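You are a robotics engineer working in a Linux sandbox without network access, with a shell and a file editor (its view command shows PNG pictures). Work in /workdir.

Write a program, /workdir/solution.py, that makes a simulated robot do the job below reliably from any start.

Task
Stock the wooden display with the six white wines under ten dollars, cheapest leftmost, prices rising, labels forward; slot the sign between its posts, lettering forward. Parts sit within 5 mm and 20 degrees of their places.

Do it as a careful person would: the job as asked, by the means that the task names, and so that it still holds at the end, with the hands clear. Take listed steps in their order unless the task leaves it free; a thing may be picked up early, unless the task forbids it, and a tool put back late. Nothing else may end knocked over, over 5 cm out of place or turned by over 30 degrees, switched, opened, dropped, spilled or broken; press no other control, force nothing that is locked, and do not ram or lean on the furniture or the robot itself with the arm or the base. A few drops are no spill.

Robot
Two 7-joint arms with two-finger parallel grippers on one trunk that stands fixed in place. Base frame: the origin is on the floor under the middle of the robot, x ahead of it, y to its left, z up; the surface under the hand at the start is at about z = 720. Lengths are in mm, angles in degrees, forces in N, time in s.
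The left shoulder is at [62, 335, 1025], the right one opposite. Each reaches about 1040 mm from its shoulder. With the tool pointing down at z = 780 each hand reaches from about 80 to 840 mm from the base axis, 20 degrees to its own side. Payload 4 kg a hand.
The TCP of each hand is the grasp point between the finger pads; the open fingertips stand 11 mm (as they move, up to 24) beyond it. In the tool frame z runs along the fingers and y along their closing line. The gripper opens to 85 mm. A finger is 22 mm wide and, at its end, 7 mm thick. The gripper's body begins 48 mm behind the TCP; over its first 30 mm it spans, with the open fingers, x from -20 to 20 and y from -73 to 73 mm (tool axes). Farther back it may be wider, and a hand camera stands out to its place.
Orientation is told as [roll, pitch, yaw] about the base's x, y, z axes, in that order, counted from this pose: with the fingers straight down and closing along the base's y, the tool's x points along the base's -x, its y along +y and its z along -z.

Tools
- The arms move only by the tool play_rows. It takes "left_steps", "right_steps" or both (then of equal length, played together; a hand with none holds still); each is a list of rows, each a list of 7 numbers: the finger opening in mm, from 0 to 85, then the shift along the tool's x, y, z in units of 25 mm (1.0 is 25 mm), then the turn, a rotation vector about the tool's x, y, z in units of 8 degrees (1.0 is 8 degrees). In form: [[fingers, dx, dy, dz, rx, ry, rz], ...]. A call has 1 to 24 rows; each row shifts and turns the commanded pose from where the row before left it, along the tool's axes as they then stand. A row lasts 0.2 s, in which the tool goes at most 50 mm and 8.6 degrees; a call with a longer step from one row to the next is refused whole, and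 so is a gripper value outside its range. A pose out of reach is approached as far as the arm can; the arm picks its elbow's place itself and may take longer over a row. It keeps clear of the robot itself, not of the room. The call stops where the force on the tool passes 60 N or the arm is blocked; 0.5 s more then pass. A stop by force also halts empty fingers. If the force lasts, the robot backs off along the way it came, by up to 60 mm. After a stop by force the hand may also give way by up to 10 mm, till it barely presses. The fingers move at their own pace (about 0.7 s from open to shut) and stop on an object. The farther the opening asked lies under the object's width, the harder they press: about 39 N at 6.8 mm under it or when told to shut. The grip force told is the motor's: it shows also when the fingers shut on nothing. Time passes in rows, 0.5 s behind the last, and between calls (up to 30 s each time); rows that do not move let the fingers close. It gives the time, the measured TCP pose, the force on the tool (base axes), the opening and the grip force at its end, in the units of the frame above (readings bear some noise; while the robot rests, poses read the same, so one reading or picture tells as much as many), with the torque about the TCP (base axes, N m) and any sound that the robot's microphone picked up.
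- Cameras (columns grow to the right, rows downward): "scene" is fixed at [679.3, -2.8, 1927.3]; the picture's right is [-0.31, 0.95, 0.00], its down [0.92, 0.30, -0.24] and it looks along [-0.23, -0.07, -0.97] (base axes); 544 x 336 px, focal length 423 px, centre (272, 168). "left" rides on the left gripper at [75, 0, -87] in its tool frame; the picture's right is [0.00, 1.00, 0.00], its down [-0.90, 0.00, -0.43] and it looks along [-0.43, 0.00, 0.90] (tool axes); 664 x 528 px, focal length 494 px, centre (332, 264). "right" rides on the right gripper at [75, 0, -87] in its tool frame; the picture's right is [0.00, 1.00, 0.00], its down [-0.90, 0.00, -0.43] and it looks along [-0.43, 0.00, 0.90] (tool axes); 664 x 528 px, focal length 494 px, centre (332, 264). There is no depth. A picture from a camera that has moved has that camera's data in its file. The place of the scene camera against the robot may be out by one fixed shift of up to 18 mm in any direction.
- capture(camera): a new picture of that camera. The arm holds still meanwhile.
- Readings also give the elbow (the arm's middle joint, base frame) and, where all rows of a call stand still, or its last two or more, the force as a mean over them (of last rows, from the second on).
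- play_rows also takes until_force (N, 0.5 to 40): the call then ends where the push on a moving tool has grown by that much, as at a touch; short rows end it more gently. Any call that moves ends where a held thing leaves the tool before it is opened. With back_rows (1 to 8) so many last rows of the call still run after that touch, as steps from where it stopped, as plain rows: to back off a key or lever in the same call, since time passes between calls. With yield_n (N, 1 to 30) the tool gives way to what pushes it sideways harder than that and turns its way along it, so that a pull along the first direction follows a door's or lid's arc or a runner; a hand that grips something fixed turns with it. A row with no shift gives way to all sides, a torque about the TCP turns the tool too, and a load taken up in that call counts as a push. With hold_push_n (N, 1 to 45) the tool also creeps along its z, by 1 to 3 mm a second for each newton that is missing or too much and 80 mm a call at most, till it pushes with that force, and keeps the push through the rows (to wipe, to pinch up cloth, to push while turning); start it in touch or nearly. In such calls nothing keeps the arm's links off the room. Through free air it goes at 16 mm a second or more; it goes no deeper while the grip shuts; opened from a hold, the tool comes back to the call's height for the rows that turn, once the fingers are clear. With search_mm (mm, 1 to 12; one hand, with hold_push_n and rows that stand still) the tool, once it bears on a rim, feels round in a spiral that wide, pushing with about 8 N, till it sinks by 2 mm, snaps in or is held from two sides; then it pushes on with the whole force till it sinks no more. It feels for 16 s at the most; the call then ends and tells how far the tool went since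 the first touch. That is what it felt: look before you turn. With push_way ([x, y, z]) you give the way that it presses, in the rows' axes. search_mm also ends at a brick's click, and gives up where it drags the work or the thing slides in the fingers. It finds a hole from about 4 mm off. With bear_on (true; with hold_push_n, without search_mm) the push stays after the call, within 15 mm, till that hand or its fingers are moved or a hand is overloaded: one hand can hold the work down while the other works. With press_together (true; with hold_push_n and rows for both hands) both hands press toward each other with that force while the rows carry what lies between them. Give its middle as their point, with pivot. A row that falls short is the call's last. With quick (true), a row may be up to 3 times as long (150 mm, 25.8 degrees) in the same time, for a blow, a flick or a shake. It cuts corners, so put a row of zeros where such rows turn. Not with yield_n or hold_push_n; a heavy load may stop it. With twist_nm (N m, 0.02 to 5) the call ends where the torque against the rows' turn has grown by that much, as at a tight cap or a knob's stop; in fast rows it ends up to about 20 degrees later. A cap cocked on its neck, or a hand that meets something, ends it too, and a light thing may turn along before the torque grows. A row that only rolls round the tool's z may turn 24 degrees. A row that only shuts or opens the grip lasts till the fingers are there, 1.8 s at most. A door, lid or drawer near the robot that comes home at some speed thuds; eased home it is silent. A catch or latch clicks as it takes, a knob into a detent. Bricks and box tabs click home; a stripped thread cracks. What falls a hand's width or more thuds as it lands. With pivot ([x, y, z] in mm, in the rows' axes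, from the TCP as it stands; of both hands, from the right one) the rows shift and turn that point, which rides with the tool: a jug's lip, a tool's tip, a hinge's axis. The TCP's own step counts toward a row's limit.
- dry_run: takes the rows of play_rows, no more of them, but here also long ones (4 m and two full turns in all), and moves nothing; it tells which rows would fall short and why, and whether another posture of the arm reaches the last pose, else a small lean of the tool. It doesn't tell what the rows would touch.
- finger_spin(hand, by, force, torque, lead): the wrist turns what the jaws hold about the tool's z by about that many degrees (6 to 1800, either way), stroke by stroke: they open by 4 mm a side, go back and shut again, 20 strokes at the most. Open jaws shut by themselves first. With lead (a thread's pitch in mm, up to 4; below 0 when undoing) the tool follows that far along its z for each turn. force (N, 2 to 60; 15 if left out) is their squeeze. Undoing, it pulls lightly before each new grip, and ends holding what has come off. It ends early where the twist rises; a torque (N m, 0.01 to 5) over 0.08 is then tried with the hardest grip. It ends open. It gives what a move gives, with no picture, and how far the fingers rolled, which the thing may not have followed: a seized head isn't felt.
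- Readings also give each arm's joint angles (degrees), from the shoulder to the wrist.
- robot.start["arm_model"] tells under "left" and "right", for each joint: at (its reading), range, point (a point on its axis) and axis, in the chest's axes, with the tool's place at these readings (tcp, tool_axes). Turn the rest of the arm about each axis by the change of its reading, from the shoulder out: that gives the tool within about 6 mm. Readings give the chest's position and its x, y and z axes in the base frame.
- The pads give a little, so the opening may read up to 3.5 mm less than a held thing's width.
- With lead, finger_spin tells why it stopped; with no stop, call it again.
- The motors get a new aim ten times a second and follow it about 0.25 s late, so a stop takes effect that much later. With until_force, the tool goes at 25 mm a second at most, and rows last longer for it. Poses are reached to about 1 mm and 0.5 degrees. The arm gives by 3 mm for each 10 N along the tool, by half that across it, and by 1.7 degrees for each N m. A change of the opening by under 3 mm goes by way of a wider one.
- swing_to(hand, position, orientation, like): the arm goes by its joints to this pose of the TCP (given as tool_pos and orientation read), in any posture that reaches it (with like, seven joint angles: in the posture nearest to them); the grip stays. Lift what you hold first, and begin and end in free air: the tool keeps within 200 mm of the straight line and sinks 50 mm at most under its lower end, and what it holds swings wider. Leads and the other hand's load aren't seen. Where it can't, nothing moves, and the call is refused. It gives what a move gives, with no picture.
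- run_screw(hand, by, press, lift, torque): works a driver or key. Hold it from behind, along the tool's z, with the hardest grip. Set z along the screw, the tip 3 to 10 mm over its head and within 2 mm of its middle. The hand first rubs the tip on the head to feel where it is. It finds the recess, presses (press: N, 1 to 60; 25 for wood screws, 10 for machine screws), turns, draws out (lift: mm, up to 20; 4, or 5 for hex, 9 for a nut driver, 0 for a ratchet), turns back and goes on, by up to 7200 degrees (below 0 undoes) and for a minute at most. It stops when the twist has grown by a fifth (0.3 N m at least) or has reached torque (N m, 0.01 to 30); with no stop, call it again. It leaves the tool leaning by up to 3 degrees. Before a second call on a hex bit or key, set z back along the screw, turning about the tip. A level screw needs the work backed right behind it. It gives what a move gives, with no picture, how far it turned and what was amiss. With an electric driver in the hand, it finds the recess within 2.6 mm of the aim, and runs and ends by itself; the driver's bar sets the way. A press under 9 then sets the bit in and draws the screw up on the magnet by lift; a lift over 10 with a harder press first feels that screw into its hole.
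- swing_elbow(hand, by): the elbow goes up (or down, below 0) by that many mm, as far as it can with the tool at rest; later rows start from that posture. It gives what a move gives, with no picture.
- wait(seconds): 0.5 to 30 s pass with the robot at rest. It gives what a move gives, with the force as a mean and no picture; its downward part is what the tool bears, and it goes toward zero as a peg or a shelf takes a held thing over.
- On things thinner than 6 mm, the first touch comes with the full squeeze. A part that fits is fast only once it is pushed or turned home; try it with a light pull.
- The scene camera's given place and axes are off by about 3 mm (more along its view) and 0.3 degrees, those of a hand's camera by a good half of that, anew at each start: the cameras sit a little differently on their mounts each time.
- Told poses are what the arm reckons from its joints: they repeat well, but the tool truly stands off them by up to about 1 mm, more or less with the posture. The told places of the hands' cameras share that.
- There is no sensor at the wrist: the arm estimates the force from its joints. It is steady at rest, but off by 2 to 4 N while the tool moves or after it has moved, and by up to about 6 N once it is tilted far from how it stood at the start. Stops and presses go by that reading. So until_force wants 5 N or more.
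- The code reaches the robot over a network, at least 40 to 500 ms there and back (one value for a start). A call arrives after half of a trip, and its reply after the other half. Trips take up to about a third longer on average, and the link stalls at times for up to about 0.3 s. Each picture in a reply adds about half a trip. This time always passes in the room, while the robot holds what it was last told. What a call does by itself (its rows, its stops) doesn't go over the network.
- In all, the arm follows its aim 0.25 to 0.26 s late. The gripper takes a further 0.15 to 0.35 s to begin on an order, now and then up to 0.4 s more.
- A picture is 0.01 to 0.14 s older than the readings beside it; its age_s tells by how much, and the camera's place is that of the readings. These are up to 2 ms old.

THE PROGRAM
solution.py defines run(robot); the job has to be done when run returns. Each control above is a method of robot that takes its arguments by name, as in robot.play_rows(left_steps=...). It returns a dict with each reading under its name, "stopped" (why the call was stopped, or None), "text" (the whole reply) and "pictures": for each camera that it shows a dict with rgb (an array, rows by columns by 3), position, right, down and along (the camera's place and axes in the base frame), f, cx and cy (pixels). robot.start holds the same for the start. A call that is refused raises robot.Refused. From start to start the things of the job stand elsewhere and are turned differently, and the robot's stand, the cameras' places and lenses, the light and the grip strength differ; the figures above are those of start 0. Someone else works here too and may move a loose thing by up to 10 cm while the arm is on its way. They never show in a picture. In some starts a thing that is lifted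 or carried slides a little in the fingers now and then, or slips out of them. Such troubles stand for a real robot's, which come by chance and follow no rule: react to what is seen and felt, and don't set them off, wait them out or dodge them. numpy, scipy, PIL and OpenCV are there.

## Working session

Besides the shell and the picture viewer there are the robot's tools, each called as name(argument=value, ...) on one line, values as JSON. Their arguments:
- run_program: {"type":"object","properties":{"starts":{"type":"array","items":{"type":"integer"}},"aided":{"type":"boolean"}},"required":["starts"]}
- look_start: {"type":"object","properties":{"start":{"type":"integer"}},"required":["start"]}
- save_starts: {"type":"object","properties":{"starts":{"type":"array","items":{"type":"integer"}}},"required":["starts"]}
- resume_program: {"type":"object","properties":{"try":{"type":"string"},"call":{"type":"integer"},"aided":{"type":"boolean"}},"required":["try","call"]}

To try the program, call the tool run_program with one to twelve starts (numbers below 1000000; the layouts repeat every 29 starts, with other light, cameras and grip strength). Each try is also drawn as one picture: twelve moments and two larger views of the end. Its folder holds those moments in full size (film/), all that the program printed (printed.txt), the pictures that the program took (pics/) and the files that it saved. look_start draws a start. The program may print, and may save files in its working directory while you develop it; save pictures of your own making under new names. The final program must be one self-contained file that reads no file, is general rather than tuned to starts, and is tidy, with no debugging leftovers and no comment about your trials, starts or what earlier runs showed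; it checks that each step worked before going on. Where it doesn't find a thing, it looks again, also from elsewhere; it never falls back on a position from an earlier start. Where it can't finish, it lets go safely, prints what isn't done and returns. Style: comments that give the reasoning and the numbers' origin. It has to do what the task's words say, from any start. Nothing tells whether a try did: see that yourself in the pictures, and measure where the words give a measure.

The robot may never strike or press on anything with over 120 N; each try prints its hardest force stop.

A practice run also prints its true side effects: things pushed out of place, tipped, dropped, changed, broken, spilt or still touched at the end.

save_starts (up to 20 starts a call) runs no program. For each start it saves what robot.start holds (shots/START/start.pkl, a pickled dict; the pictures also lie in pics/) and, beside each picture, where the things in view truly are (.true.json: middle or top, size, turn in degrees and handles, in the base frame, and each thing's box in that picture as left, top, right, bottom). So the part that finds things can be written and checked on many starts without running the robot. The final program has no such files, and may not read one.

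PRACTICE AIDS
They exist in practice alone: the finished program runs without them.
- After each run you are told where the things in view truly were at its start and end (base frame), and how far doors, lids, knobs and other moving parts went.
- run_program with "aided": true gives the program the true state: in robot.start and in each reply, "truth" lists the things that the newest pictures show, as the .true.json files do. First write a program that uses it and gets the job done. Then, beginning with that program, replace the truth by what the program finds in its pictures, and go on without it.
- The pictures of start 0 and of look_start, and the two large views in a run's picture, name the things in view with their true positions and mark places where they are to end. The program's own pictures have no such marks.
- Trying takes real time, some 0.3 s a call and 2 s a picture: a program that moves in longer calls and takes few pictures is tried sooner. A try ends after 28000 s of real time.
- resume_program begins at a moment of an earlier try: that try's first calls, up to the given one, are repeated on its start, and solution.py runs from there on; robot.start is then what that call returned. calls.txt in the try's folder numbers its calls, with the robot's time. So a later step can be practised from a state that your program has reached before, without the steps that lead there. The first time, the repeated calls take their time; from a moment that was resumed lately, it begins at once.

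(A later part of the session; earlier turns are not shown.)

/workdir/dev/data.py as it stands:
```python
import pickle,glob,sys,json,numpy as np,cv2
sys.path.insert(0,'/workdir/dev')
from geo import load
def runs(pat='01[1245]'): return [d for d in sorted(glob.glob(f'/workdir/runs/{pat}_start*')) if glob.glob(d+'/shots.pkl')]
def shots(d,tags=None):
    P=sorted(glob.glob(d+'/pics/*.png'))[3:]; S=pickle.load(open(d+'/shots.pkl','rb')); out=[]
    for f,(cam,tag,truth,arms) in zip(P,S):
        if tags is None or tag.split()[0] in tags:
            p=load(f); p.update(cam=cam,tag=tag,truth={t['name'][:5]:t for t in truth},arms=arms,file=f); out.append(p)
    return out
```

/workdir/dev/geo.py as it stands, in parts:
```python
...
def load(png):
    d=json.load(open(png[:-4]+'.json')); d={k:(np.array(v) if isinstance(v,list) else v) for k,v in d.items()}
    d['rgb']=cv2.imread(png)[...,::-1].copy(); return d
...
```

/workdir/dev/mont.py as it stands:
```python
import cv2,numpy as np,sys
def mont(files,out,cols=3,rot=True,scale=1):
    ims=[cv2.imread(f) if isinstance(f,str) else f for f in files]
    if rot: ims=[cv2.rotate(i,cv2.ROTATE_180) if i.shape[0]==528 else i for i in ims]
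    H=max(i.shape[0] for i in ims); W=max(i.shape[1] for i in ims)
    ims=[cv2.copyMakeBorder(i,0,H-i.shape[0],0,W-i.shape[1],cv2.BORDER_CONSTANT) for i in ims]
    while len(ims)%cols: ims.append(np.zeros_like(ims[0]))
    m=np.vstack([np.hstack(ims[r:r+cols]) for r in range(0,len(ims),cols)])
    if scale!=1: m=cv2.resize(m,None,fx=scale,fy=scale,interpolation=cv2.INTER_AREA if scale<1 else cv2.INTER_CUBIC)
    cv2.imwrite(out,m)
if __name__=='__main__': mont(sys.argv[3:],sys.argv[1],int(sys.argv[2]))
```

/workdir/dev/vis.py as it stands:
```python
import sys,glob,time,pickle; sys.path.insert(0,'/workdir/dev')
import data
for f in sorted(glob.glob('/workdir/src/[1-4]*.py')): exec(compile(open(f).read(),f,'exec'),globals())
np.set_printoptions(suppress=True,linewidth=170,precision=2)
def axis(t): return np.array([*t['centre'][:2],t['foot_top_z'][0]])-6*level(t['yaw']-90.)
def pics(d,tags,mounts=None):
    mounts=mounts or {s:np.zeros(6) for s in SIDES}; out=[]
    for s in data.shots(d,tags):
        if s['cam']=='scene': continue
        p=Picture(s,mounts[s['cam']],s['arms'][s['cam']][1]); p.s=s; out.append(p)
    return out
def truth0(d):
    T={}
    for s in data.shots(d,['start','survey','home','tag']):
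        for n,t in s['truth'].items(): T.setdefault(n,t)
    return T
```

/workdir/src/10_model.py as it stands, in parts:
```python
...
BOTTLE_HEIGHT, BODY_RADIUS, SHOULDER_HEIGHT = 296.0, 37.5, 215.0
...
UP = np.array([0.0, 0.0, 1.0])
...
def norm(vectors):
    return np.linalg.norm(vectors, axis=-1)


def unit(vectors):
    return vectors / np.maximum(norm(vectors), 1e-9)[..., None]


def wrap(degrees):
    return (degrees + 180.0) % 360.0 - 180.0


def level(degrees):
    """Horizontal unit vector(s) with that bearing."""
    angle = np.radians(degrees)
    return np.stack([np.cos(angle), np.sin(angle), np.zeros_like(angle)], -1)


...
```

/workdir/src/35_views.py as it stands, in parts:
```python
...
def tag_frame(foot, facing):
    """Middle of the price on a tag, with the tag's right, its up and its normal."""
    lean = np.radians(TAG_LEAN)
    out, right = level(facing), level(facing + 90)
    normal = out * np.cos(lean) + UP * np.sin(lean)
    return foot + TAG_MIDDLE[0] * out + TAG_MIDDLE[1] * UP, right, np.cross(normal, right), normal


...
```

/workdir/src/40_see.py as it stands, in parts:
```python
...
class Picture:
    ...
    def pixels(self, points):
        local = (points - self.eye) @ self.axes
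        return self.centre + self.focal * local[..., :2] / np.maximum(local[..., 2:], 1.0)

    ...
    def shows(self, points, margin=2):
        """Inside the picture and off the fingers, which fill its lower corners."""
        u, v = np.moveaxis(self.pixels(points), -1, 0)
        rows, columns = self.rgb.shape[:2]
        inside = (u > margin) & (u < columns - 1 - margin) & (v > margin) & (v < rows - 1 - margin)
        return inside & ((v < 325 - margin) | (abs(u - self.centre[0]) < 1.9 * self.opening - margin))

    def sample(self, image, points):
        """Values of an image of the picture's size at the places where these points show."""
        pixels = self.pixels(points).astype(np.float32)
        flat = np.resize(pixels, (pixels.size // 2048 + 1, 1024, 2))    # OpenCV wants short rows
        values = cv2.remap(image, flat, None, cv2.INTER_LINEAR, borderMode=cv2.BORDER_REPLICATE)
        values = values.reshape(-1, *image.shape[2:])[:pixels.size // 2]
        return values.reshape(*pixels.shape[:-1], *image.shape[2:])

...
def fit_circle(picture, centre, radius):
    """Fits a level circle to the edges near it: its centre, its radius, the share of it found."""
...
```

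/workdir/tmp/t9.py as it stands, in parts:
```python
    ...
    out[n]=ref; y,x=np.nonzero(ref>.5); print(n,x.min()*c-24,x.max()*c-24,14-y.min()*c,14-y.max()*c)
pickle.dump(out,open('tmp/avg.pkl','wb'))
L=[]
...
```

View /workdir/tmp/a.png

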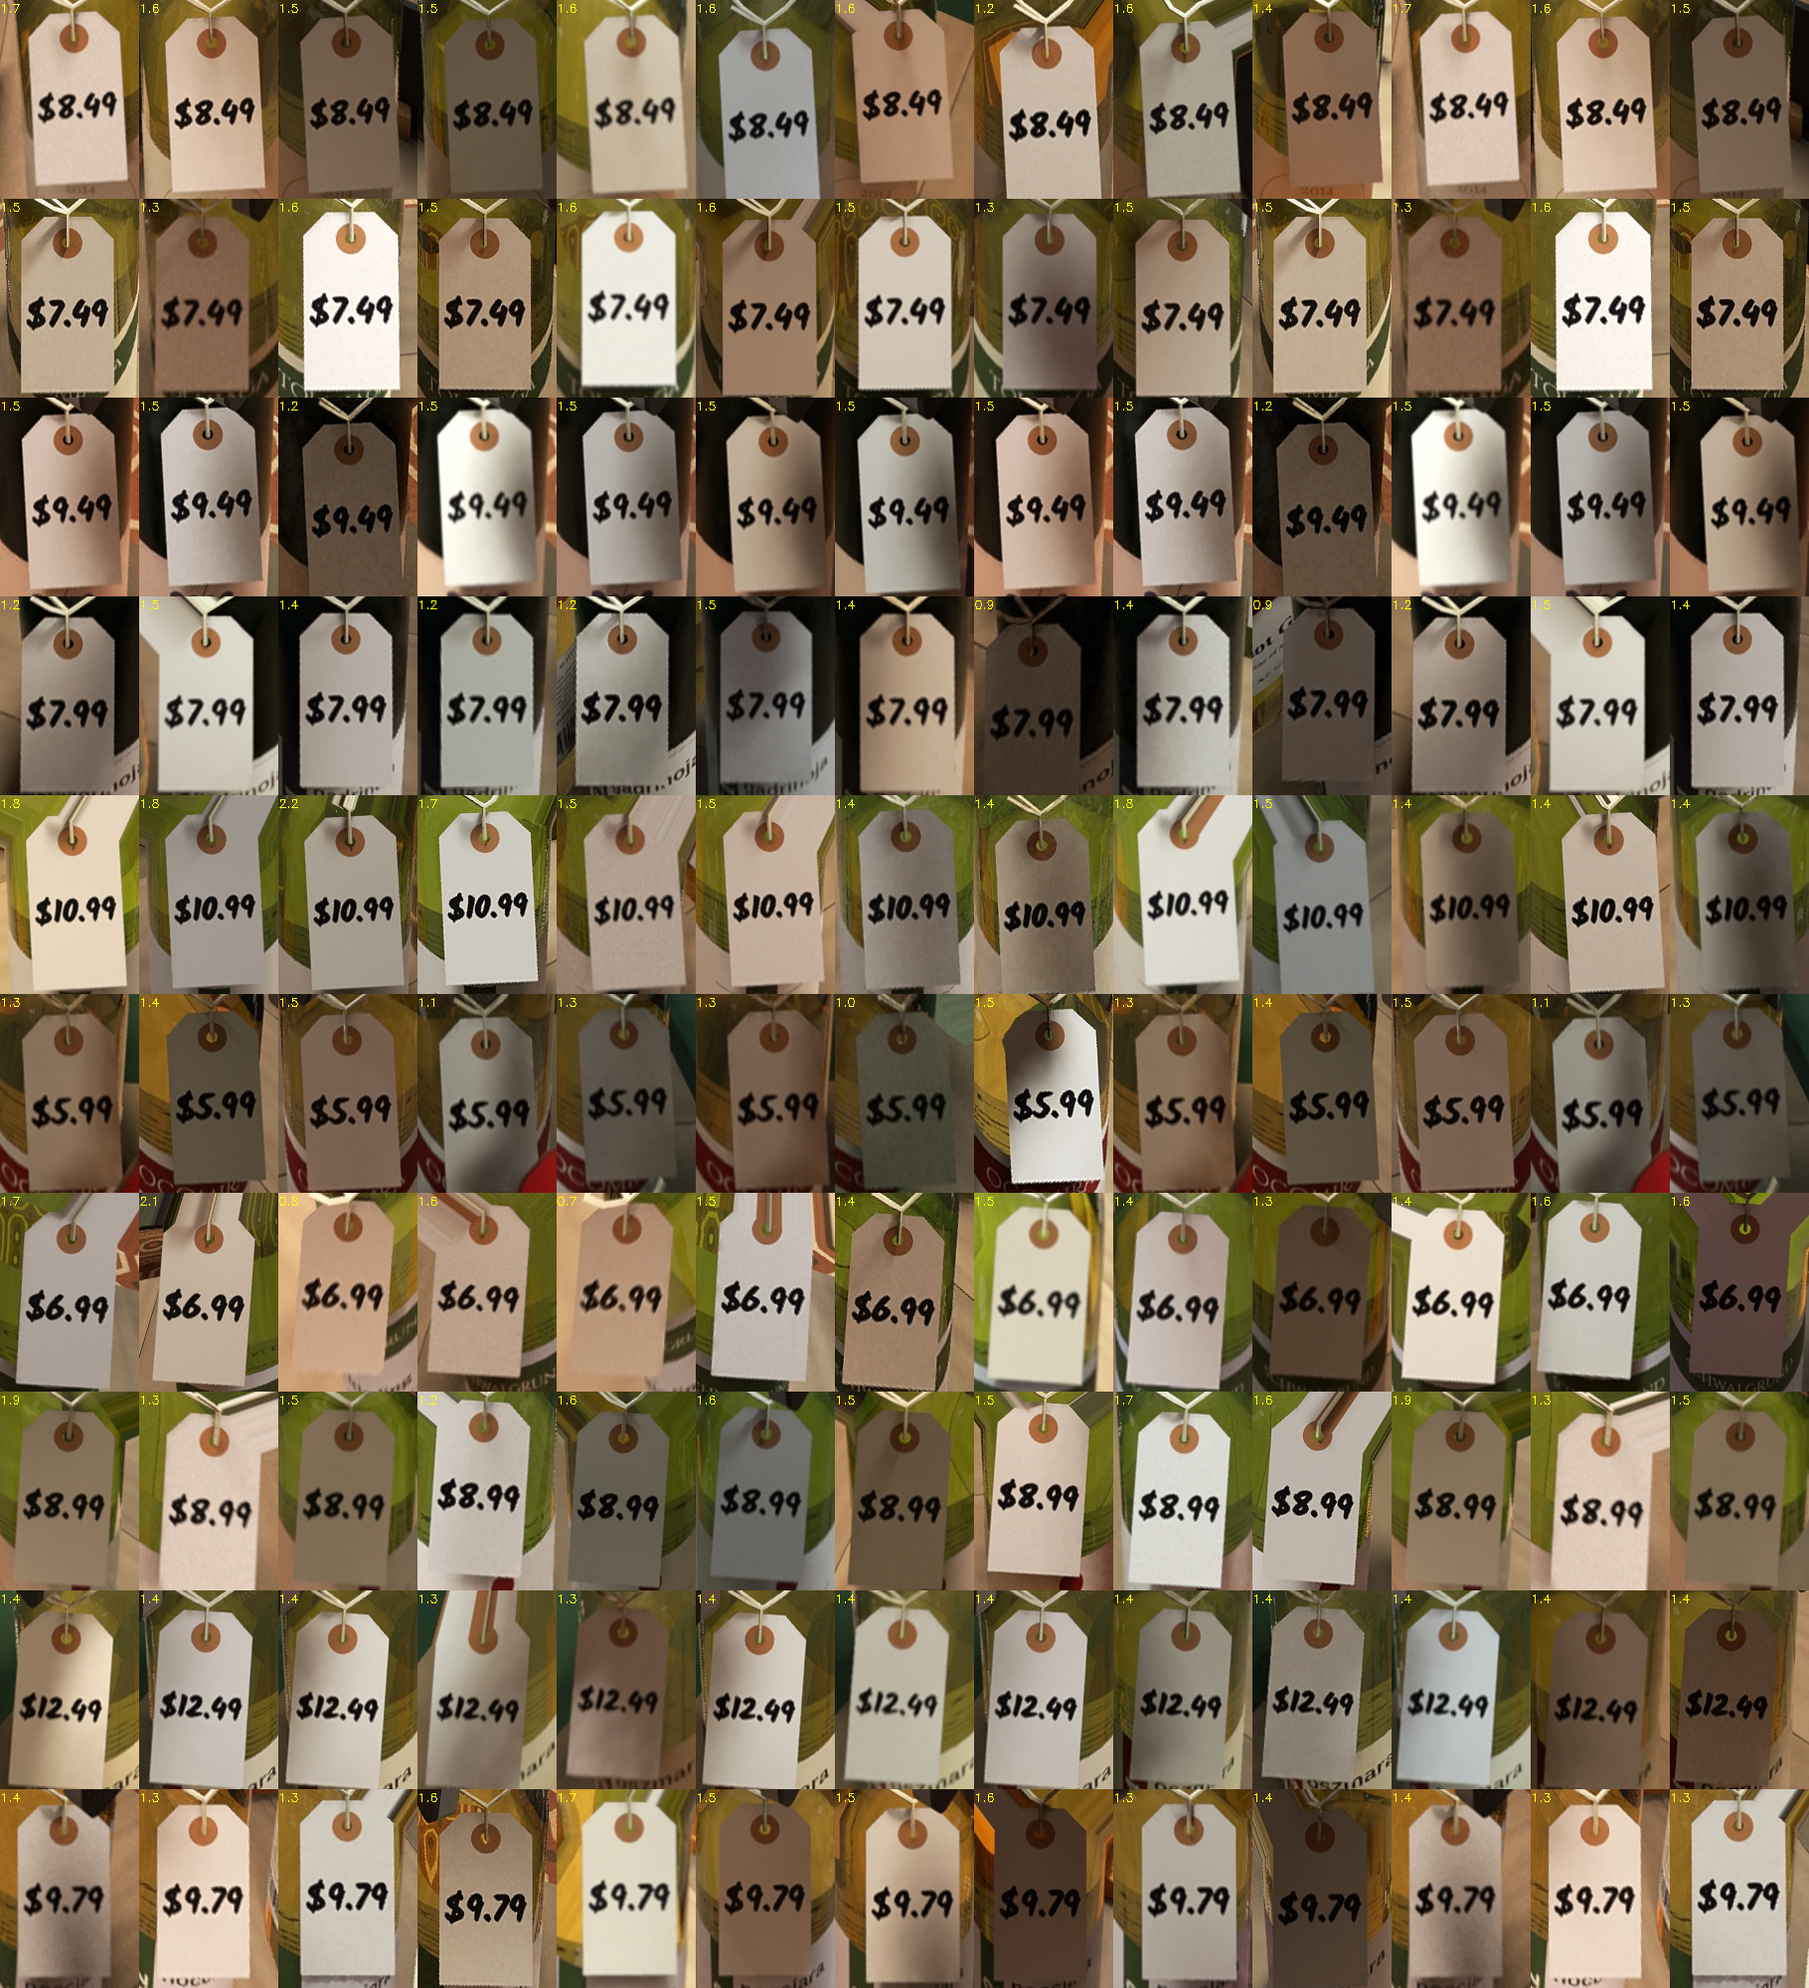

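```bash
cd /workdir; python3 - <<'E'
s=open('tmp/t9.py').read()
a=s.index("    lab,k="); b=s.index("    mask=")
s=s[:a]+"""    sc=cv2.boxFilter(ref,-1,(320,100))*320*100-2*(cv2.boxFilter(ref,-1,(352,160))*352*160-cv2.boxFilter(ref,-1,(330,130))*330*130); sc=sc[90:190,200:280]; y,x=np.unravel_index(sc.argmax(),sc.shape); box=(x+200-172,x+200+172,y+90-72,y+90+72)\n"""+s[b:]
open('tmp/t9.py','w').write(s)
E
python3 tmp/t9.py
```

```text
semil -19.7 13.0 8.2 -3.6000000000000014
pinot -14.299999999999999 17.900000000000006 8.399999999999999 -4.800000000000001
cheni -16.4 16.400000000000006 9.2 -4.100000000000001
musca -14.2 18.200000000000003 8.1 -4.199999999999999
riesl -18.8 14.100000000000001 9.899999999999999 -1.8000000000000007
sauvi -18.7 14.100000000000001 9.8 -3.1999999999999993
merlo -17.0 15.400000000000006 9.0 -4.300000000000001
viogn -16.6 16.0 9.8 -3.6000000000000014
chard -14.0 18.1 8.399999999999999 -4.300000000000001
gamay -14.399999999999999 17.700000000000003 9.1 -4.0
```

View /workdir/tmp/a.png

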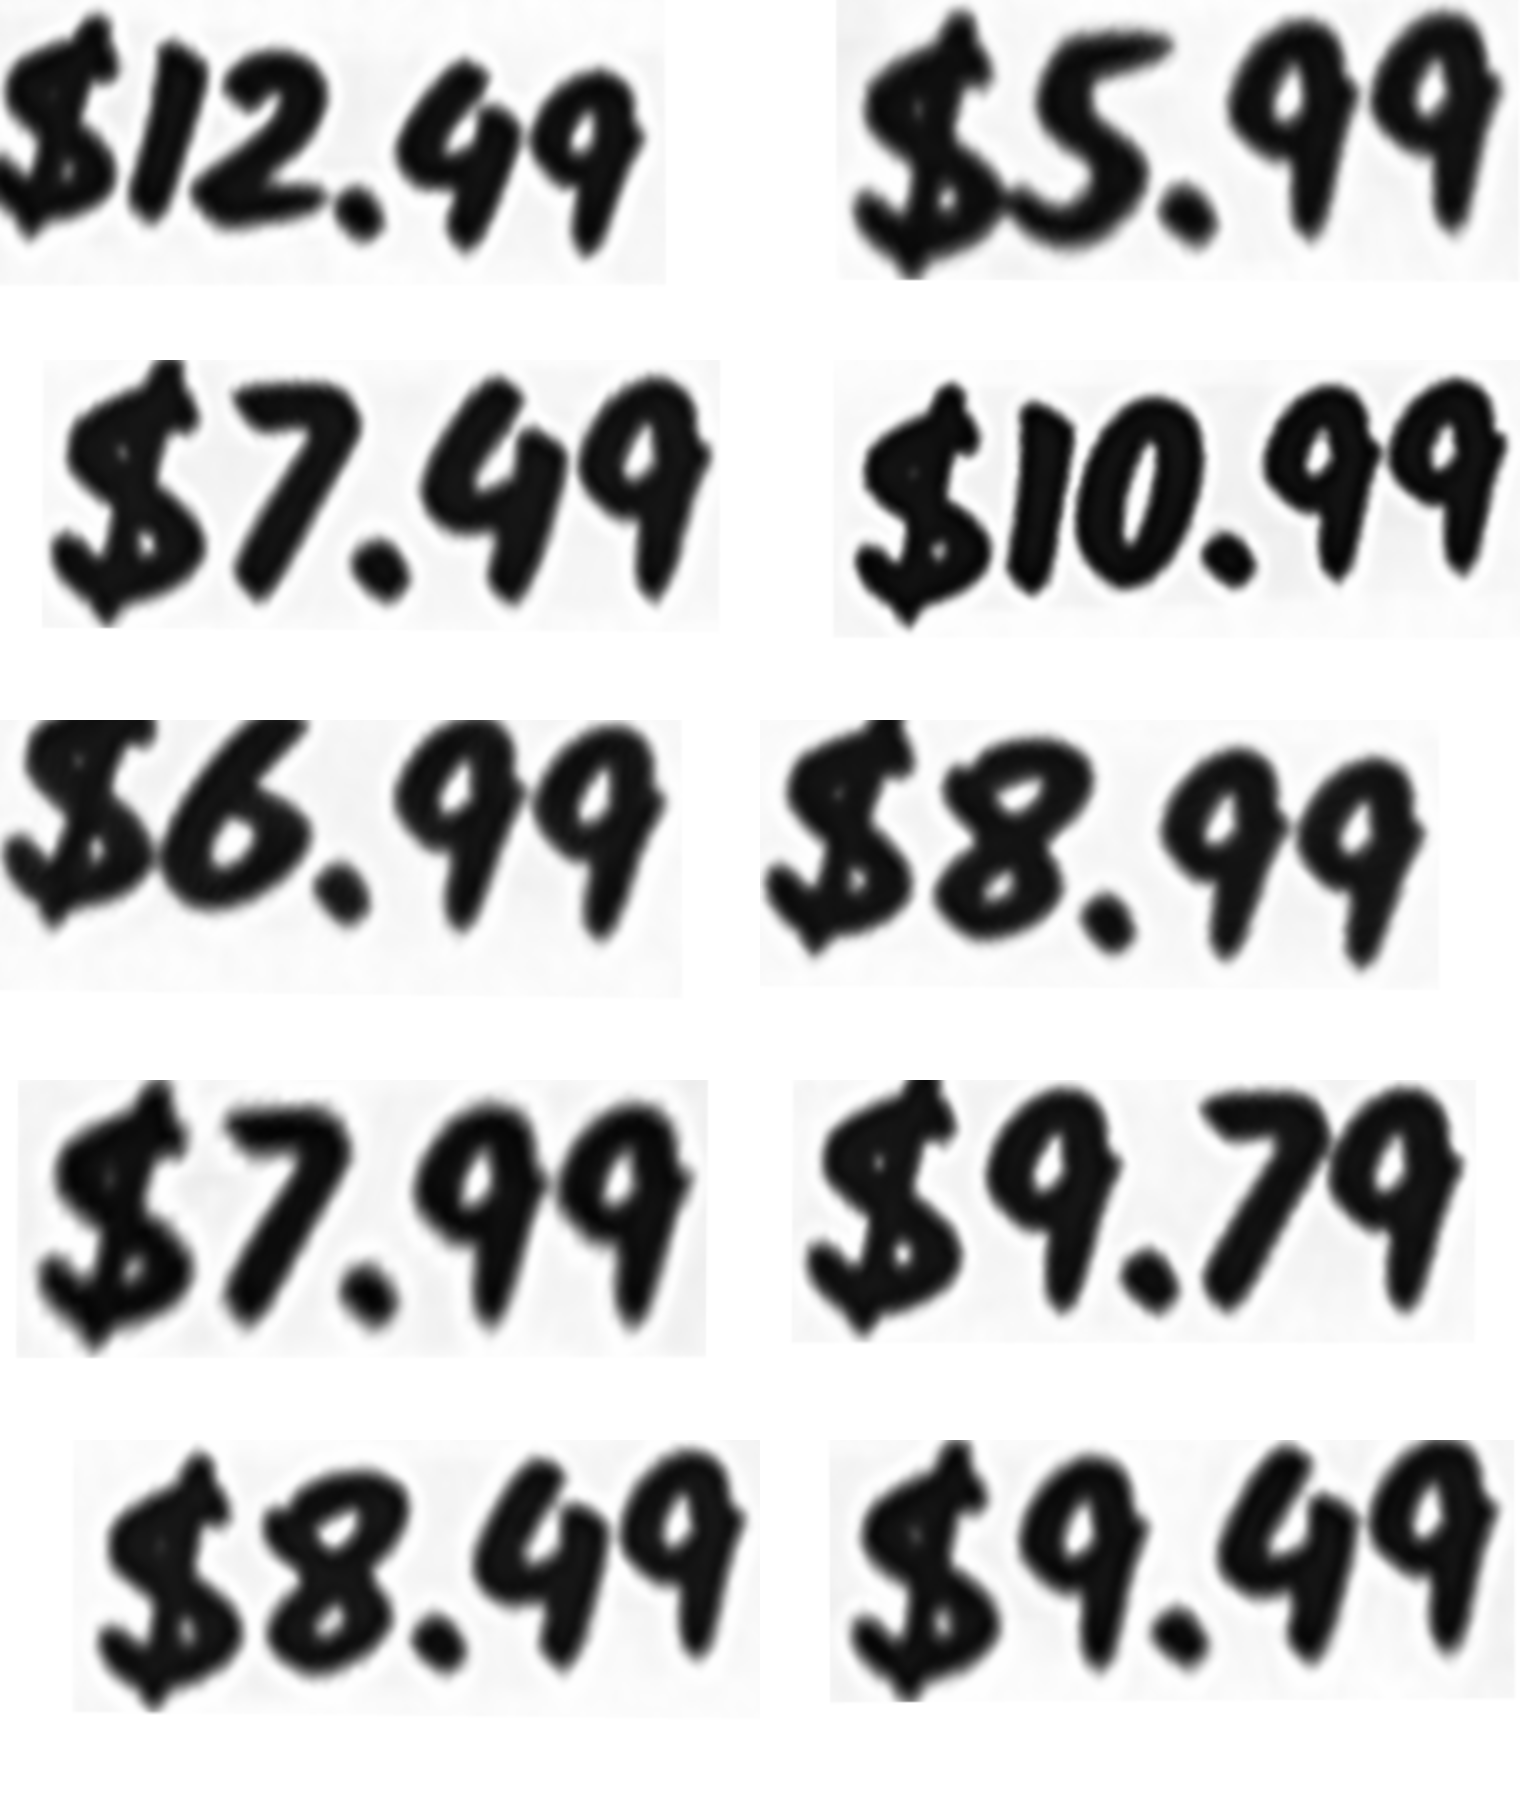

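```bash
cd /workdir; cat > tmp/font.py <<'E'
import pickle,numpy as np,cv2,sys
from scipy import optimize,sparse
sys.path.insert(0,'dev'); from mont import mont
avg=pickle.load(open('tmp/avg.pkl','rb'))
TXT=dict(semil='$12.49',pinot='$5.99',cheni='$7.49',musca='$10.99',riesl='$6.99',sauvi='$8.99',merlo='$7.99',viogn='$9.79',chard='$8.49',gamay='$9.49')
# one stroke a glyph: advance, points (0.1 mm, y down)
F={'$':(83,[(65,17),(50,10),(20,37),(62,72),(58,92),(30,105),(11,86),(30,105),(58,0)]),
 '.':(36,[(13,92),(18,100)]),
 '0':(73,[(48,12),(28,25),(12,70),(24,98),(46,85),(60,35),(48,12)]),
 '1':(39,[(24,16),(12,96)]),
 '2':(78,[(22,28),(40,13),(58,25),(50,50),(14,90),(25,98),(62,88)]),
 '4':(78,[(40,11),(20,35),(11,60),(28,66),(55,55),(60,38),(45,100)]),
 '5':(78,[(70,10),(36,14),(27,42),(58,72),(50,92),(28,100),(10,88)]),
 '6':(78,[(58,10),(28,45),(12,85),(28,98),(55,85),(63,62),(35,52)]),
 '7':(66,[(12,13),(45,14),(52,24),(12,99)]),
 '8':(76,[(15,32),(35,14),(58,14),(60,32),(14,80),(26,98),(52,82),(45,60),(15,32)]),
 '9':(72,[(50,48),(28,62),(11,48),(22,22),(42,10),(54,38),(38,100)])}
keys=list(F); x0=[]; idx={}
for k in keys: idx[k]=(len(x0),len(F[k][1])); x0+=[F[k][0],*np.ravel(F[k][1])]
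nF=len(x0); x0+=[12.,3.]
names=list(TXT)
Y,X=np.mgrid[30:210:3,30:450:3].astype(float); P=np.stack([X.ravel(),Y.ravel()],-1)
for n in names:
    y,x=np.nonzero(avg[n]>.5); W=sum(F[c][0] for c in TXT[n])-5; s=(x.max()-x.min())/W
    a=np.polyfit(x,y,1)[0]*0+{'pinot':-.03,'musca':-.03,'chard':-.04,'gamay':-.03,'riesl':.05,'sauvi':.05,'semil':.05}.get(n,0)
    x0+=[x.mean(),y.mean()+2,s,s,a,-a]
x0=np.array(x0,float)
def render(x,j):
    cx,cy,sx,sy,a,b=x[nF+2+6*j:][:6]; t=TXT[names[j]]
    W=sum(x[idx[c][0]] for c in t)
    Q=(P-[cx,cy])@np.linalg.inv([[sx,b],[a,sy]]).T+[W/2,55]
    d=np.full(len(P),99.); o=0
    for c in t:
        i,m=idx[c]; pts=x[i+1:i+1+2*m].reshape(-1,2)+[o,0]; sel=(Q[:,0]>o-25)&(Q[:,0]<o+110); o+=x[i]
        A,B=pts[:-1],np.diff(pts,axis=0); D=Q[sel,None]-A; u=np.clip((D*B).sum(-1)/(B*B).sum(-1),0,1)
        d[sel]=np.minimum(d[sel],np.sqrt(((D-u[...,None]*B)**2).sum(-1).min(-1)))
    return .92/(1+np.exp(np.clip((d-x[nF])/x[nF+1],-30,30)))
tg=[avg[n][30:210:3,30:450:3].ravel() for n in names]
cache={}
def res(x):
    out=[]
    for j,n in enumerate(names):
        key=(j,)+tuple(x[nF:nF+2])+tuple(x[nF+2+6*j:][:6])+tuple(v for c in TXT[n] for v in x[idx[c][0]:idx[c][0]+1+2*idx[c][1]])
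        if key not in cache:
            if len(cache)>3000: cache.clear()
            cache[key]=render(x,j)
        out.append(cache[key]-tg[j])
    return np.concatenate(out+[(x-x0)[:nF]*.03])
sc=np.r_[np.ones(nF+2),np.tile([1,1,.01,.01,.01,.01],10)]
r=optimize.least_squares(res,x0,x_scale=sc,max_nfev=25); x=r.x; print(r.cost,x[nF:nF+2]); print(x[nF+2:].reshape(-1,6).round(2))
for k in keys: i,m=idx[k]; print(repr(k),round(x[i]),np.round(x[i+1:i+1+2*m]).astype(int).tolist())
L=[]
for j in range(10): L.append(np.uint8(255-255*np.clip(np.dstack([tg[j],tg[j],render(x,j)]).reshape(*X.shape,3),0,1)))
mont(L,'tmp/a.png',3,rot=False,scale=3)
E
time python3 tmp/font.py
```

```text
151.2830921471025 [11.50396773  1.83283181]
[[ 2.0696e+02  1.2176e+02  8.5000e-01  8.9000e-01  6.0000e-02 -4.0000e-02]
 [ 2.5740e+02  1.1780e+02  9.9000e-01  1.0400e+00 -5.0000e-02  8.0000e-02]
 [ 2.3954e+02  1.1490e+02  1.0000e+00  1.0500e+00 -0.0000e+00  2.0000e-02]
 [ 2.5955e+02  1.1580e+02  8.9000e-01  9.3000e-01 -5.0000e-02  7.0000e-02]
 [ 2.1635e+02  9.7600e+01  9.7000e-01  1.0100e+00  6.0000e-02 -4.0000e-02]
 [ 2.1679e+02  1.1269e+02  9.5000e-01  1.0000e+00  6.0000e-02 -5.0000e-02]
 [ 2.3156e+02  1.1753e+02  1.0000e+00  1.0600e+00 -0.0000e+00  2.0000e-02]
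 [ 2.3644e+02  1.1002e+02  1.0000e+00  1.0600e+00 -0.0000e+00  2.0000e-02]
 [ 2.5956e+02  1.1463e+02  9.3000e-01  9.8000e-01 -5.0000e-02  7.0000e-02]
 [ 2.5583e+02  1.0976e+02  9.7000e-01  1.0200e+00 -5.0000e-02  7.0000e-02]]
'$' 87 [65, 17, 34, 21, 20, 37, 67, 77, 64, 87, 28, 103, 12, 87, 30, 104, 59, 4]
'.' 34 [11, 90, 16, 96]
'0' 69 [47, 14, 27, 27, 9, 72, 22, 95, 43, 85, 63, 37, 58, 17]
'1' 40 [27, 16, 11, 93]
'2' 81 [24, 25, 46, 14, 62, 25, 51, 51, 7, 87, 17, 94, 61, 86]
'4' 76 [40, 13, 20, 37, 12, 57, 20, 65, 58, 63, 61, 38, 45, 96]
'5' 69 [64, 12, 32, 16, 20, 39, 53, 71, 37, 91, 19, 96, 0, 87]
'6' 76 [53, 13, 25, 40, 3, 82, 20, 95, 43, 87, 60, 66, 34, 48]
'7' 65 [21, 15, 55, 16, 60, 25, 17, 94]
'8' 82 [17, 32, 43, 14, 70, 17, 71, 30, 13, 83, 30, 96, 56, 83, 58, 72, 16, 32]
'9' 71 [50, 58, 26, 58, 14, 43, 27, 19, 48, 13, 56, 38, 41, 93]
real	1m28.412s
user	1m39.792s
sys	0m5.339s
```

View /workdir/tmp/a.png

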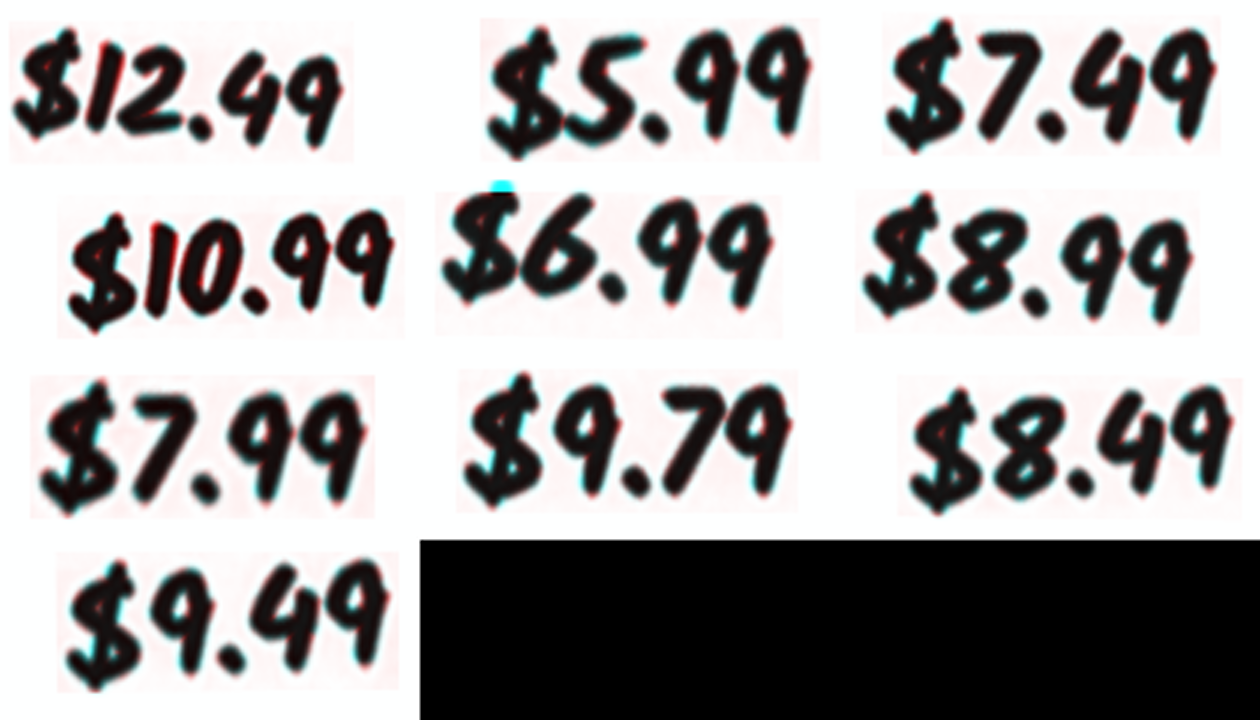

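```bash
cd /workdir; cat > src/42_bottle.py <<'E'


# ---------------------------------------------------------------------------------------------
# What a picture tells of a bottle
# ---------------------------------------------------------------------------------------------

# One half of the string that carries the tag, from the knot to the back of the neck: degrees from
# the label, distance from the axis, height over the foot. Unlike the label it shows from above.
STRING = np.array([(0, 38, 200.5), (15, 34.5, 204), (45, 29.5, 209), (75, 23, 216),
                   (105, 19, 221), (180, 17, 228)])
FACINGS = np.arange(-180.0, 180.0, 2.0)

# The tags' handwriting, traced from them: each character's width and its pen stroke as x, y, x,
# y, ... in tenths of a millimetre, y downward. The pen is 23 wide; every price is 32.5 mm long.
PEN_STROKES = {
    "$": (87, [65, 17, 34, 21, 20, 37, 67, 77, 64, 87, 28, 103, 12, 87, 30, 104, 59, 4]),
    ".": (34, [11, 90, 16, 96]),
    "0": (69, [47, 14, 27, 27, 9, 72, 22, 95, 43, 85, 63, 37, 58, 17, 47, 14]),
    "1": (40, [27, 16, 11, 93]),
    "2": (81, [24, 25, 46, 14, 62, 25, 51, 51, 7, 87, 17, 94, 61, 86]),
    "3": (74, [22, 20, 45, 13, 60, 25, 34, 52, 56, 68, 46, 90, 22, 96, 8, 85]),
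    "4": (76, [40, 13, 20, 37, 12, 57, 20, 65, 58, 63, 61, 38, 45, 96]),
    "5": (69, [64, 12, 32, 16, 20, 39, 53, 71, 37, 91, 19, 96, 0, 87]),
    "6": (76, [53, 13, 25, 40, 3, 82, 20, 95, 43, 87, 60, 66, 34, 48]),
    "7": (65, [21, 15, 55, 16, 60, 25, 17, 94]),
    "8": (82, [17, 32, 43, 14, 70, 17, 71, 30, 13, 83, 30, 96, 56, 83, 58, 72, 16, 32]),
    "9": (71, [50, 58, 26, 58, 14, 43, 27, 19, 48, 13, 56, 38, 41, 93])}


def clear_of_neck(picture, foot, points):
    """Whether the camera sees these points of a bottle's shoulder past its neck."""
    rays = (picture.eye - points) / (picture.eye - points)[..., 2:]
    offsets, slopes = (points - foot)[..., :2], rays[..., :2]
    rise = -np.sum(offsets * slopes, -1) / np.maximum(np.sum(slopes ** 2, -1), 1e-6)
    rise = np.clip(rise, 0, foot[2] + BOTTLE_HEIGHT - points[..., 2])
    return picture.shows(points) & (norm(offsets + rise[..., None] * slopes) > 17.5)


def string_scores(picture, foot):
    """For each of FACINGS, how much of a thin white line runs where the string then would."""
    angles = np.arange(6.0, 110.0, 4.0)
    radii, heights = (np.interp(angles, STRING[:, 0], STRING[:, k])[:, None] for k in (1, 2))
    around = FACINGS[:, None, None] + np.array([angles, -angles])
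    points = foot + radii * level(around) + heights * UP
    across = unit(np.cross(np.gradient(points, axis=2), points - picture.eye))
    # The glass lets hardly any blue through, so the string stands out most in the weakest colour.
    tones = picture.tones(points + np.array([-2.6, -0.6, 0.6, 2.6])[:, None, None, None, None] * across)
    tones = tones.min(-1)
    ridge = np.maximum(tones[1], tones[2]) - np.maximum(tones[0], tones[3])
    return np.mean(np.clip(ridge / 0.3, 0, 1) * clear_of_neck(picture, foot, points), (1, 2))


def find_facing(pictures, foot):
    """Bearing of the label, and by how much it beats every bearing over 30 degrees from it."""
    scores = sum(string_scores(picture, foot) for picture in pictures)
    scores = ndimage.gaussian_filter1d(scores, 1.0, mode="wrap")
    facing = FACINGS[np.argmax(scores)]
    return facing, scores.max() - scores[abs(wrap(FACINGS - facing)) > 30].max()


def shoulder_colour(pictures, foot):
    """How much yellow-green light comes through the shoulder, against the picture's brightness."""
    points = foot + 29 * level(FACINGS) + 203 * UP
    values = []
    for picture in pictures:
        _, green, blue = picture.sample(picture.rgb, points).astype(float).T
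        values += list((green - blue)[clear_of_neck(picture, foot, points)] / np.median(picture.rgb))
    return np.median(values) if values else 0.0


def written(text):
    """The text as ink, at four pixels a millimetre."""
    starts = np.cumsum([0] + [PEN_STROKES[character][0] for character in text])
    scale = 325 / starts[-1]
    ink = np.zeros((300, 700), np.uint8)
    for start, character in zip(starts, text):
        points = np.reshape(PEN_STROKES[character][1], (-1, 2)) + [start - starts[-1] / 2, -55]
        points = np.rint(points * scale * [2, 2.1] + [350, 150]).astype(np.int32)
        cv2.polylines(ink, [points], False, 255, round(46 * scale))
    return cv2.resize(np.float32(ink), (140, 60), interpolation=cv2.INTER_AREA)


def read_price(picture, foot, facing):
    """The price in cents and how sure that is, or (None, 0).

    The tag is redrawn as seen from the front. A guess is written out, stretched onto the ink and
    improved digit by digit. It is the surer, the worse the next best reading fits than itself.
    """
    middle, right, up, _ = tag_frame(foot, facing)
    points = (middle + np.arange(-28, 28, 0.25)[:, None] * right
              + np.arange(22, -18, -0.25)[:, None, None] * up)
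    grey = picture.sample(np.float32(picture.rgb).mean(-1), points)
    paper = cv2.morphologyEx(cv2.GaussianBlur(grey, None, 1.0), cv2.MORPH_CLOSE, np.ones((25, 25)))
    ink = np.float32(np.clip((paper - grey) / (paper + 10), 0, 1) * picture.shows(points))
    fits = {}

    def misfit(text, warp):
        if text not in fits:
            try:
                pattern = cv2.GaussianBlur(written(text), None, 1.2)
                likeness, warp = cv2.findTransformECC(pattern, ink, warp.copy(), cv2.MOTION_AFFINE,
                                                      (3, 20, 1e-4), None, 3)
            except cv2.error:           # nothing like it there
                likeness = 0.0
            fits[text] = (1 - likeness, warp)
        return fits[text][0]

    for text in ("$8.88", "$18.88"):
        match = cv2.matchTemplate(ink, cv2.GaussianBlur(written(text), None, 3), cv2.TM_CCOEFF_NORMED)
        x, y = cv2.minMaxLoc(match)[3]
        warp = np.float32([[1, 0, x], [0, 1, y]])
        for place in [k for k, character in enumerate(text) if character.isdigit()] * 2:
            text = min((text[:place] + digit + text[place + 1:] for digit in "0123456789"),
                       key=lambda guess: misfit(guess, warp))
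            warp = fits[text][1]
    best, second = sorted(fits, key=lambda text: fits[text][0])[:2]
    read_price.info = fits[best][0], second
    if fits[best][0] > 0.2:
        return None, 0.0
    return int(best[1:].replace(".", "")), fits[second][0] / fits[best][0] - 1
E
cat > tmp/t10.py <<'E'
import sys; sys.path.insert(0,'dev')
from vis import *
PR=dict(semil=1249,pinot=599,cheni=749,musca=1099,riesl=699,sauvi=899,merlo=799,viogn=979,chard=849,gamay=949)
rng=np.random.default_rng(0); R=[]; t0=time.time()
for d in data.runs():
    T=truth0(d)
    for p in pics(d,['tag']):
        n=p.s['tag'][4:]; t=T[n]
        pr,s=read_price(p,axis(t),t['yaw']-90.+rng.uniform(-5,5))
        m,r,u,nn=tag_frame(axis(t),t['yaw']-90.); sh=494*(unit(p.eye-m)@nn)/norm(p.eye-m)
        R.append((pr==PR[n],s,read_price.info[0]))
        if pr!=PR[n] or s<.25: print(d[-11:],n,pr,'%.2f'%s,read_price.info,'%.1f'%sh)
R=np.array(R); print(len(R),R[:,0].sum(),np.percentile(R[:,1:],[0,5,25,50,75,100],axis=0).T,(time.time()-t0)/len(R))
E
python3 tmp/t10.py
```

```text
106 106.0 [[0.7  1.06 1.29 1.56 1.75 2.52]
 [0.01 0.01 0.01 0.02 0.02 0.03]] 0.423852450442764
```

```bash
cd /workdir; cat > tmp/t11.py <<'E'
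import sys; sys.path.insert(0,'dev')
from vis import *
PR=dict(semil=1249,pinot=599,cheni=749,musca=1099,riesl=699,sauvi=899,merlo=799,viogn=979,chard=849,gamay=949)
rng=np.random.default_rng(0); R=[]; t0=time.time()
for d in data.runs('015'):
    T=truth0(d)
    for p in pics(d,['tag','survey','home']):
      for n,t in T.items():
        if n=='chalk' or p.s['tag'][4:]==n: continue
        m,r,u,nn=tag_frame(axis(t),t['yaw']-90.); sh=494*(unit(p.eye-m)@nn)/norm(p.eye-m)
        if not p.shows(m) or sh<.25: continue
        pr,s=read_price(p,axis(t),t['yaw']-90.+rng.uniform(-5,5))
        R.append((pr==PR[n],s,read_price.info[0],sh,pr is None))
        if pr!=PR[n] and pr and s>.1: print(d[-11:],n,pr,'%.2f'%s,read_price.info,'%.2f'%sh)
R=np.array(R,float); print(len(R))
for lo,hi in ((.25,.35),(.35,.45),(.45,.55),(.55,.7),(.7,3)):
    X=R[(R[:,3]>=lo)&(R[:,3]<hi)]; print(lo,len(X),'right',X[:,0].sum(),'none',X[:,4].sum(),'sure>.3',(X[:,1]>.3).sum(),'margin of right',np.percentile(X[X[:,0]==1,1],[10,50,90]))
E
python3 tmp/t11.py
cat > tmp/t12.py <<'E'
import sys; sys.path.insert(0,'dev')
from vis import *
R=[];C={}
for d in data.runs():
    T=truth0(d)
    for p in pics(d,['survey','home','pre','post']):
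      for n,t in (T if p.s['tag'] in('survey','home') else {k:v for k,v in p.s['truth'].items() if k==p.s['tag'].split()[1]}).items():
        if n=='chalk' or t['tilt']>2: continue
        f=axis(t)
        if not p.shows(f+296*UP,15) or not p.shows(f+210*UP,15) or unit(p.eye-f-296*UP)[2]<.7: continue
        c,r,sh=fit_circle(p,f+296*UP,9.2); c,r,sh=fit_circle(p,c,9.2); f=c-296*UP
        fa,m=find_facing([p],f); e=wrap(fa-t['yaw']+90); R.append((p.s['tag'][0]=='p',abs(e),m,string_scores(p,f).max()))
        if abs(e)>8: print(d[-11:],n,p.s['tag'],round(e),'%.2f'%m,end=' | ')
        C.setdefault(n,[]).append(shoulder_colour([p],f))
R=np.array(R,float); print()
for g in (0,1): X=R[R[:,0]==g]; print(len(X),np.percentile(X[:,1:],[0,1,5,25,50,75,95,100],axis=0).T)
for n,v in C.items(): print(n,np.percentile(v,[0,5,50,95,100]))
E
python3 tmp/t12.py
```

```text
86
0.25 42 right 26.0 none 7.0 sure>.3 1 margin of right [0.01 0.12 0.2 ]
0.35 21 right 20.0 none 0.0 sure>.3 6 margin of right [0.05 0.22 0.43]
0.45 14 right 13.0 none 1.0 sure>.3 7 margin of right [0.12 0.33 0.63]
011_start10 sauvi survey 27 0.05 | 011_start10 sauvi survey 27 0.13 | 011_start10 semil survey 30 0.46 | 011_start10 chard home -12 0.24 | 011_start10 semil home 18 0.34 | 011_start10 musca survey -10 0.14 | 011_start16 musca survey -26 0.08 | 011_start16 chard survey 11 0.52 | 011_start16 cheni survey -31 0.24 | 011_start16 riesl survey -100 0.04 | 011_start16 viogn survey 12 0.31 | 011_start16 gamay survey 116 0.02 | 011_start16 viogn home 12 0.35 | /011_start7 merlo survey -22 0.31 | /011_start7 merlo home -18 0.35 | /011_start7 chard survey 21 0.19 | /011_start7 chard survey 19 0.17 | 012_start16 musca survey -22 0.09 | 012_start16 cheni survey -29 0.30 | 012_start16 riesl survey -96 0.03 | 012_start16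 viogn survey 10 0.38 | 012_start16 gamay survey 18 0.00 | 012_start16 viogn home 12 0.41 | 015_start11 gamay home 14 0.18 | 015_start14 sauvi survey 134 0.03 | 015_start35 sauvi survey 13 0.60 | 015_start39 chard survey 18 0.39 | 015_start39 pinot survey 10 0.30 | 015_start39 merlo survey -14 0.30 | 015_start39 semil home -18 0.53 | 015_start39 musca survey -106 0.17 | 015_start39 musca survey -14 0.05 | 015_start39 viogn post viogn -72 0.04 | 015_start42 chard survey 21 0.09 | 015_start42 chard survey 17 0.40 | 015_start42 chard survey 19 0.12 | 015_start48 chard survey 17 0.10 | 015_start48 cheni survey -15 0.34 | 015_start48 musca survey -24 0.10 | 015_start48 chard pre chard 147 0.02 | /015_start7 merlo survey -20 0.35 | /015_start7 chard survey 19 0.15 | /015_start7 chard survey 17 0.25 | /015_start7 viogn home 152 0.06 | 
369 [[  0.     0.     0.     0.     2.     4.    19.   152.  ]
 [  0.     0.04   0.13   0.35   0.46   0.6    0.74   0.84]
 [  0.14   0.26   0.38   0.55   0.65   0.78   0.94   1.  ]]
121 [[  0.     0.     0.     1.     2.     3.     5.   147.  ]
 [  0.02   0.05   0.14   0.25   0.33   0.42   0.59   0.74]
 [  0.22   0.3    0.37   0.51   0.58   0.65   0.86   0.93]]
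chard [0.28 0.33 0.41 0.62 0.69]
sauvi [0.31 0.34 0.42 0.6  0.79]
semil [0.34 0.35 0.41 0.49 0.53]
pinot [0.25 0.29 0.47 0.8  1.09]
merlo [0.08 0.09 0.12 0.16 0.18]
musca [0.37 0.39 0.49 0.61 0.66]
riesl [0.32 0.34 0.44 0.54 0.58]
cheni [0.27 0.29 0.39 0.55 0.62]
viogn [0.23 0.32 0.43 0.67 0.88]
gamay [0.07 0.08 0.09 0.12 0.13]Traceback (most recent call last):
  File "/workdir/tmp/t11.py", line 17, in <module>
    X=R[(R[:,3]>=lo)&(R[:,3]<hi)]; print(lo,len(X),'right',X[:,0].sum(),'none',X[:,4].sum(),'sure>.3',(X[:,1]>.3).sum(),'margin of right',np.percentile(X[X[:,0]==1,1],[10,50,90]))
                                                                                                                                          ~~~~~~~~~~~~~^^^^^^^^^^^^^^^^^^^^^^^^^^^
    return _quantile_unchecked(
        a, q, axis, out, overwrite_input, method, keepdims, weights)
    return _ureduce(a,
                    func=_quantile_ureduce_func,
    ...<5 lines>...
                    overwrite_input=overwrite_input,
                    method=method)
    r = func(a, **kwargs)
    result = _quantile(arr,
                       quantiles=q,
    ...<2 lines>...
                       out=out,
                       weights=wgt)
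    slices_having_nans = np.isnan(arr[-1, ...])
                                  ~~~^^^^^^^^^
IndexError: index -1 is out of bounds for axis 0 with size 0
```

```bash
cd /workdir; cat > tmp/t12.py <<'E'
import sys; sys.path.insert(0,'dev')
from vis import *
R=[];C={}
for d in data.runs():
    T=truth0(d); P=pics(d,['survey','home'])
    for n,t in T.items():
        if n=='chalk': continue
        tot=0; V=[]
        for p in P:
            f=axis(t)
            if not p.shows(f+296*UP,12): continue
            c,r,sh=fit_circle(p,f+296*UP,9.2); c,r,sh=fit_circle(p,c,9.2); f=c-296*UP
            tot=tot+string_scores(p,f)*unit(p.eye-f-210*UP)[2]**float(sys.argv[1])
            pts=f+29*level(FACINGS)+203*UP; ok=clear_of_neck(p,f,pts)&(np.sum(unit(p.eye-pts)*unit(level(FACINGS)+UP),-1)>.3)
            if ok.sum()>20:
                v=np.median(p.sample(p.rgb,pts)[ok].astype(float),0); V.append(v/np.median(p.rgb.reshape(-1,3),0)); 
        if np.isscalar(tot): continue
        s=ndimage.gaussian_filter1d(tot,1.,mode='wrap'); fa=FACINGS[s.argmax()]; e=wrap(fa-t['yaw']+90); m=s.max()-s[abs(wrap(FACINGS-fa))>30].max()
        R.append((abs(e),m,s.max()))
        if abs(e)>6: print(d[-11:],n,round(e),'%.2f'%m,len(V),end=' | ')
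        if V: C.setdefault(n,[]).append(np.median(V,0))
R=np.array(R,float); print(); print(np.percentile(R,[0,1,5,25,50,75,95,100],axis=0).T)
for n,v in C.items(): print(n,np.min(v,0),np.max(v,0))
E
python3 tmp/t12.py 4
```

```text
011_start10 sauvi 27 0.11 2 | 011_start10 merlo 8 0.99 2 | 011_start10 semil 26 0.65 2 | 011_start16 viogn 12 0.67 2 | 011_start16 gamay 116 0.01 1 | /011_start7 merlo -20 0.62 2 | 012_start16 viogn 12 0.79 2 | 012_start16 gamay 18 0.00 1 | 015_start39 pinot 10 0.26 1 | 015_start39 merlo -8 0.64 2 | 015_start39 musca -106 0.07 3 | /015_start7 merlo -20 0.33 1 | 
[[  0.     0.     0.     1.     2.     2.    12.   116.  ]
 [  0.     0.04   0.25   0.57   0.9    1.16   2.14   2.64]
 [  0.25   0.32   0.51   0.8    1.17   1.5    2.73   3.33]]
pinot [0.68 0.61 0.36] [1.05 0.87 0.52]
riesl [0.45 0.6  0.42] [0.66 0.93 0.62]
cheni [0.55 0.64 0.46] [0.73 0.99 0.71]
chard [0.46 0.53 0.35] [0.74 0.8  0.52]
sauvi [0.43 0.55 0.35] [0.65 0.85 0.6 ]
viogn [0.5  0.56 0.35] [0.83 0.92 0.54]
gamay [0.14 0.18 0.11] [0.21 0.24 0.2 ]
merlo [0.23 0.22 0.12] [0.33 0.31 0.24]
semil [0.63 0.71 0.49] [0.81 0.84 0.6 ]
musca [0.49 0.67 0.35] [0.62 0.92 0.51]
```

```bash
cd /workdir; cat > tmp/t13.py <<'E'
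import sys; sys.path.insert(0,'dev')
from vis import *
from mont import mont
L=[]
for d,n in [('011_start10','semil'),('011_start7','merlo'),('011_start16','viogn'),('011_start10','sauvi'),('015_start39','musca'),('011_start16','gamay')]:
    d='runs/'+d; T=truth0(d); t=T[n]
    for p in pics(d,['survey','home']):
        f=axis(t)
        if not p.shows(f+296*UP,12): continue
        c,r,sh=fit_circle(p,f+296*UP,9.2); c,r,sh=fit_circle(p,c,9.2); f=c-296*UP
        fa,m=find_facing([p],f); u=p.pixels(f+215*UP); K=3
        im=cv2.warpAffine(p.rgb[...,::-1].copy(),np.float32([[K,0,150-K*u[0]],[0,K,150-K*u[1]]]),(300,300),flags=2)
        for a,col in ((t['yaw']-90,(0,255,0)),(fa,(0,0,255))):
          for sg in(1,-1):
            an=np.arange(6,110,10.); P=f+np.interp(an,*STRING.T[:2])[:,None]*level(a+sg*an)+np.interp(an,*STRING.T[::2])[:,None]*UP
            for q in (p.pixels(P)-u)*K+150: cv2.circle(im,tuple(int(round(x)) for x in q),1,col,-1)
        cv2.putText(im,f"{n} {wrap(fa-t['yaw']+90):.0f} sh{sh:.2f}",(2,12),0,.45,(0,255,255)); L.append(im)
mont(L,'tmp/a.png',6,rot=False)
E
python3 tmp/t13.py
```

```text
(no output)
```

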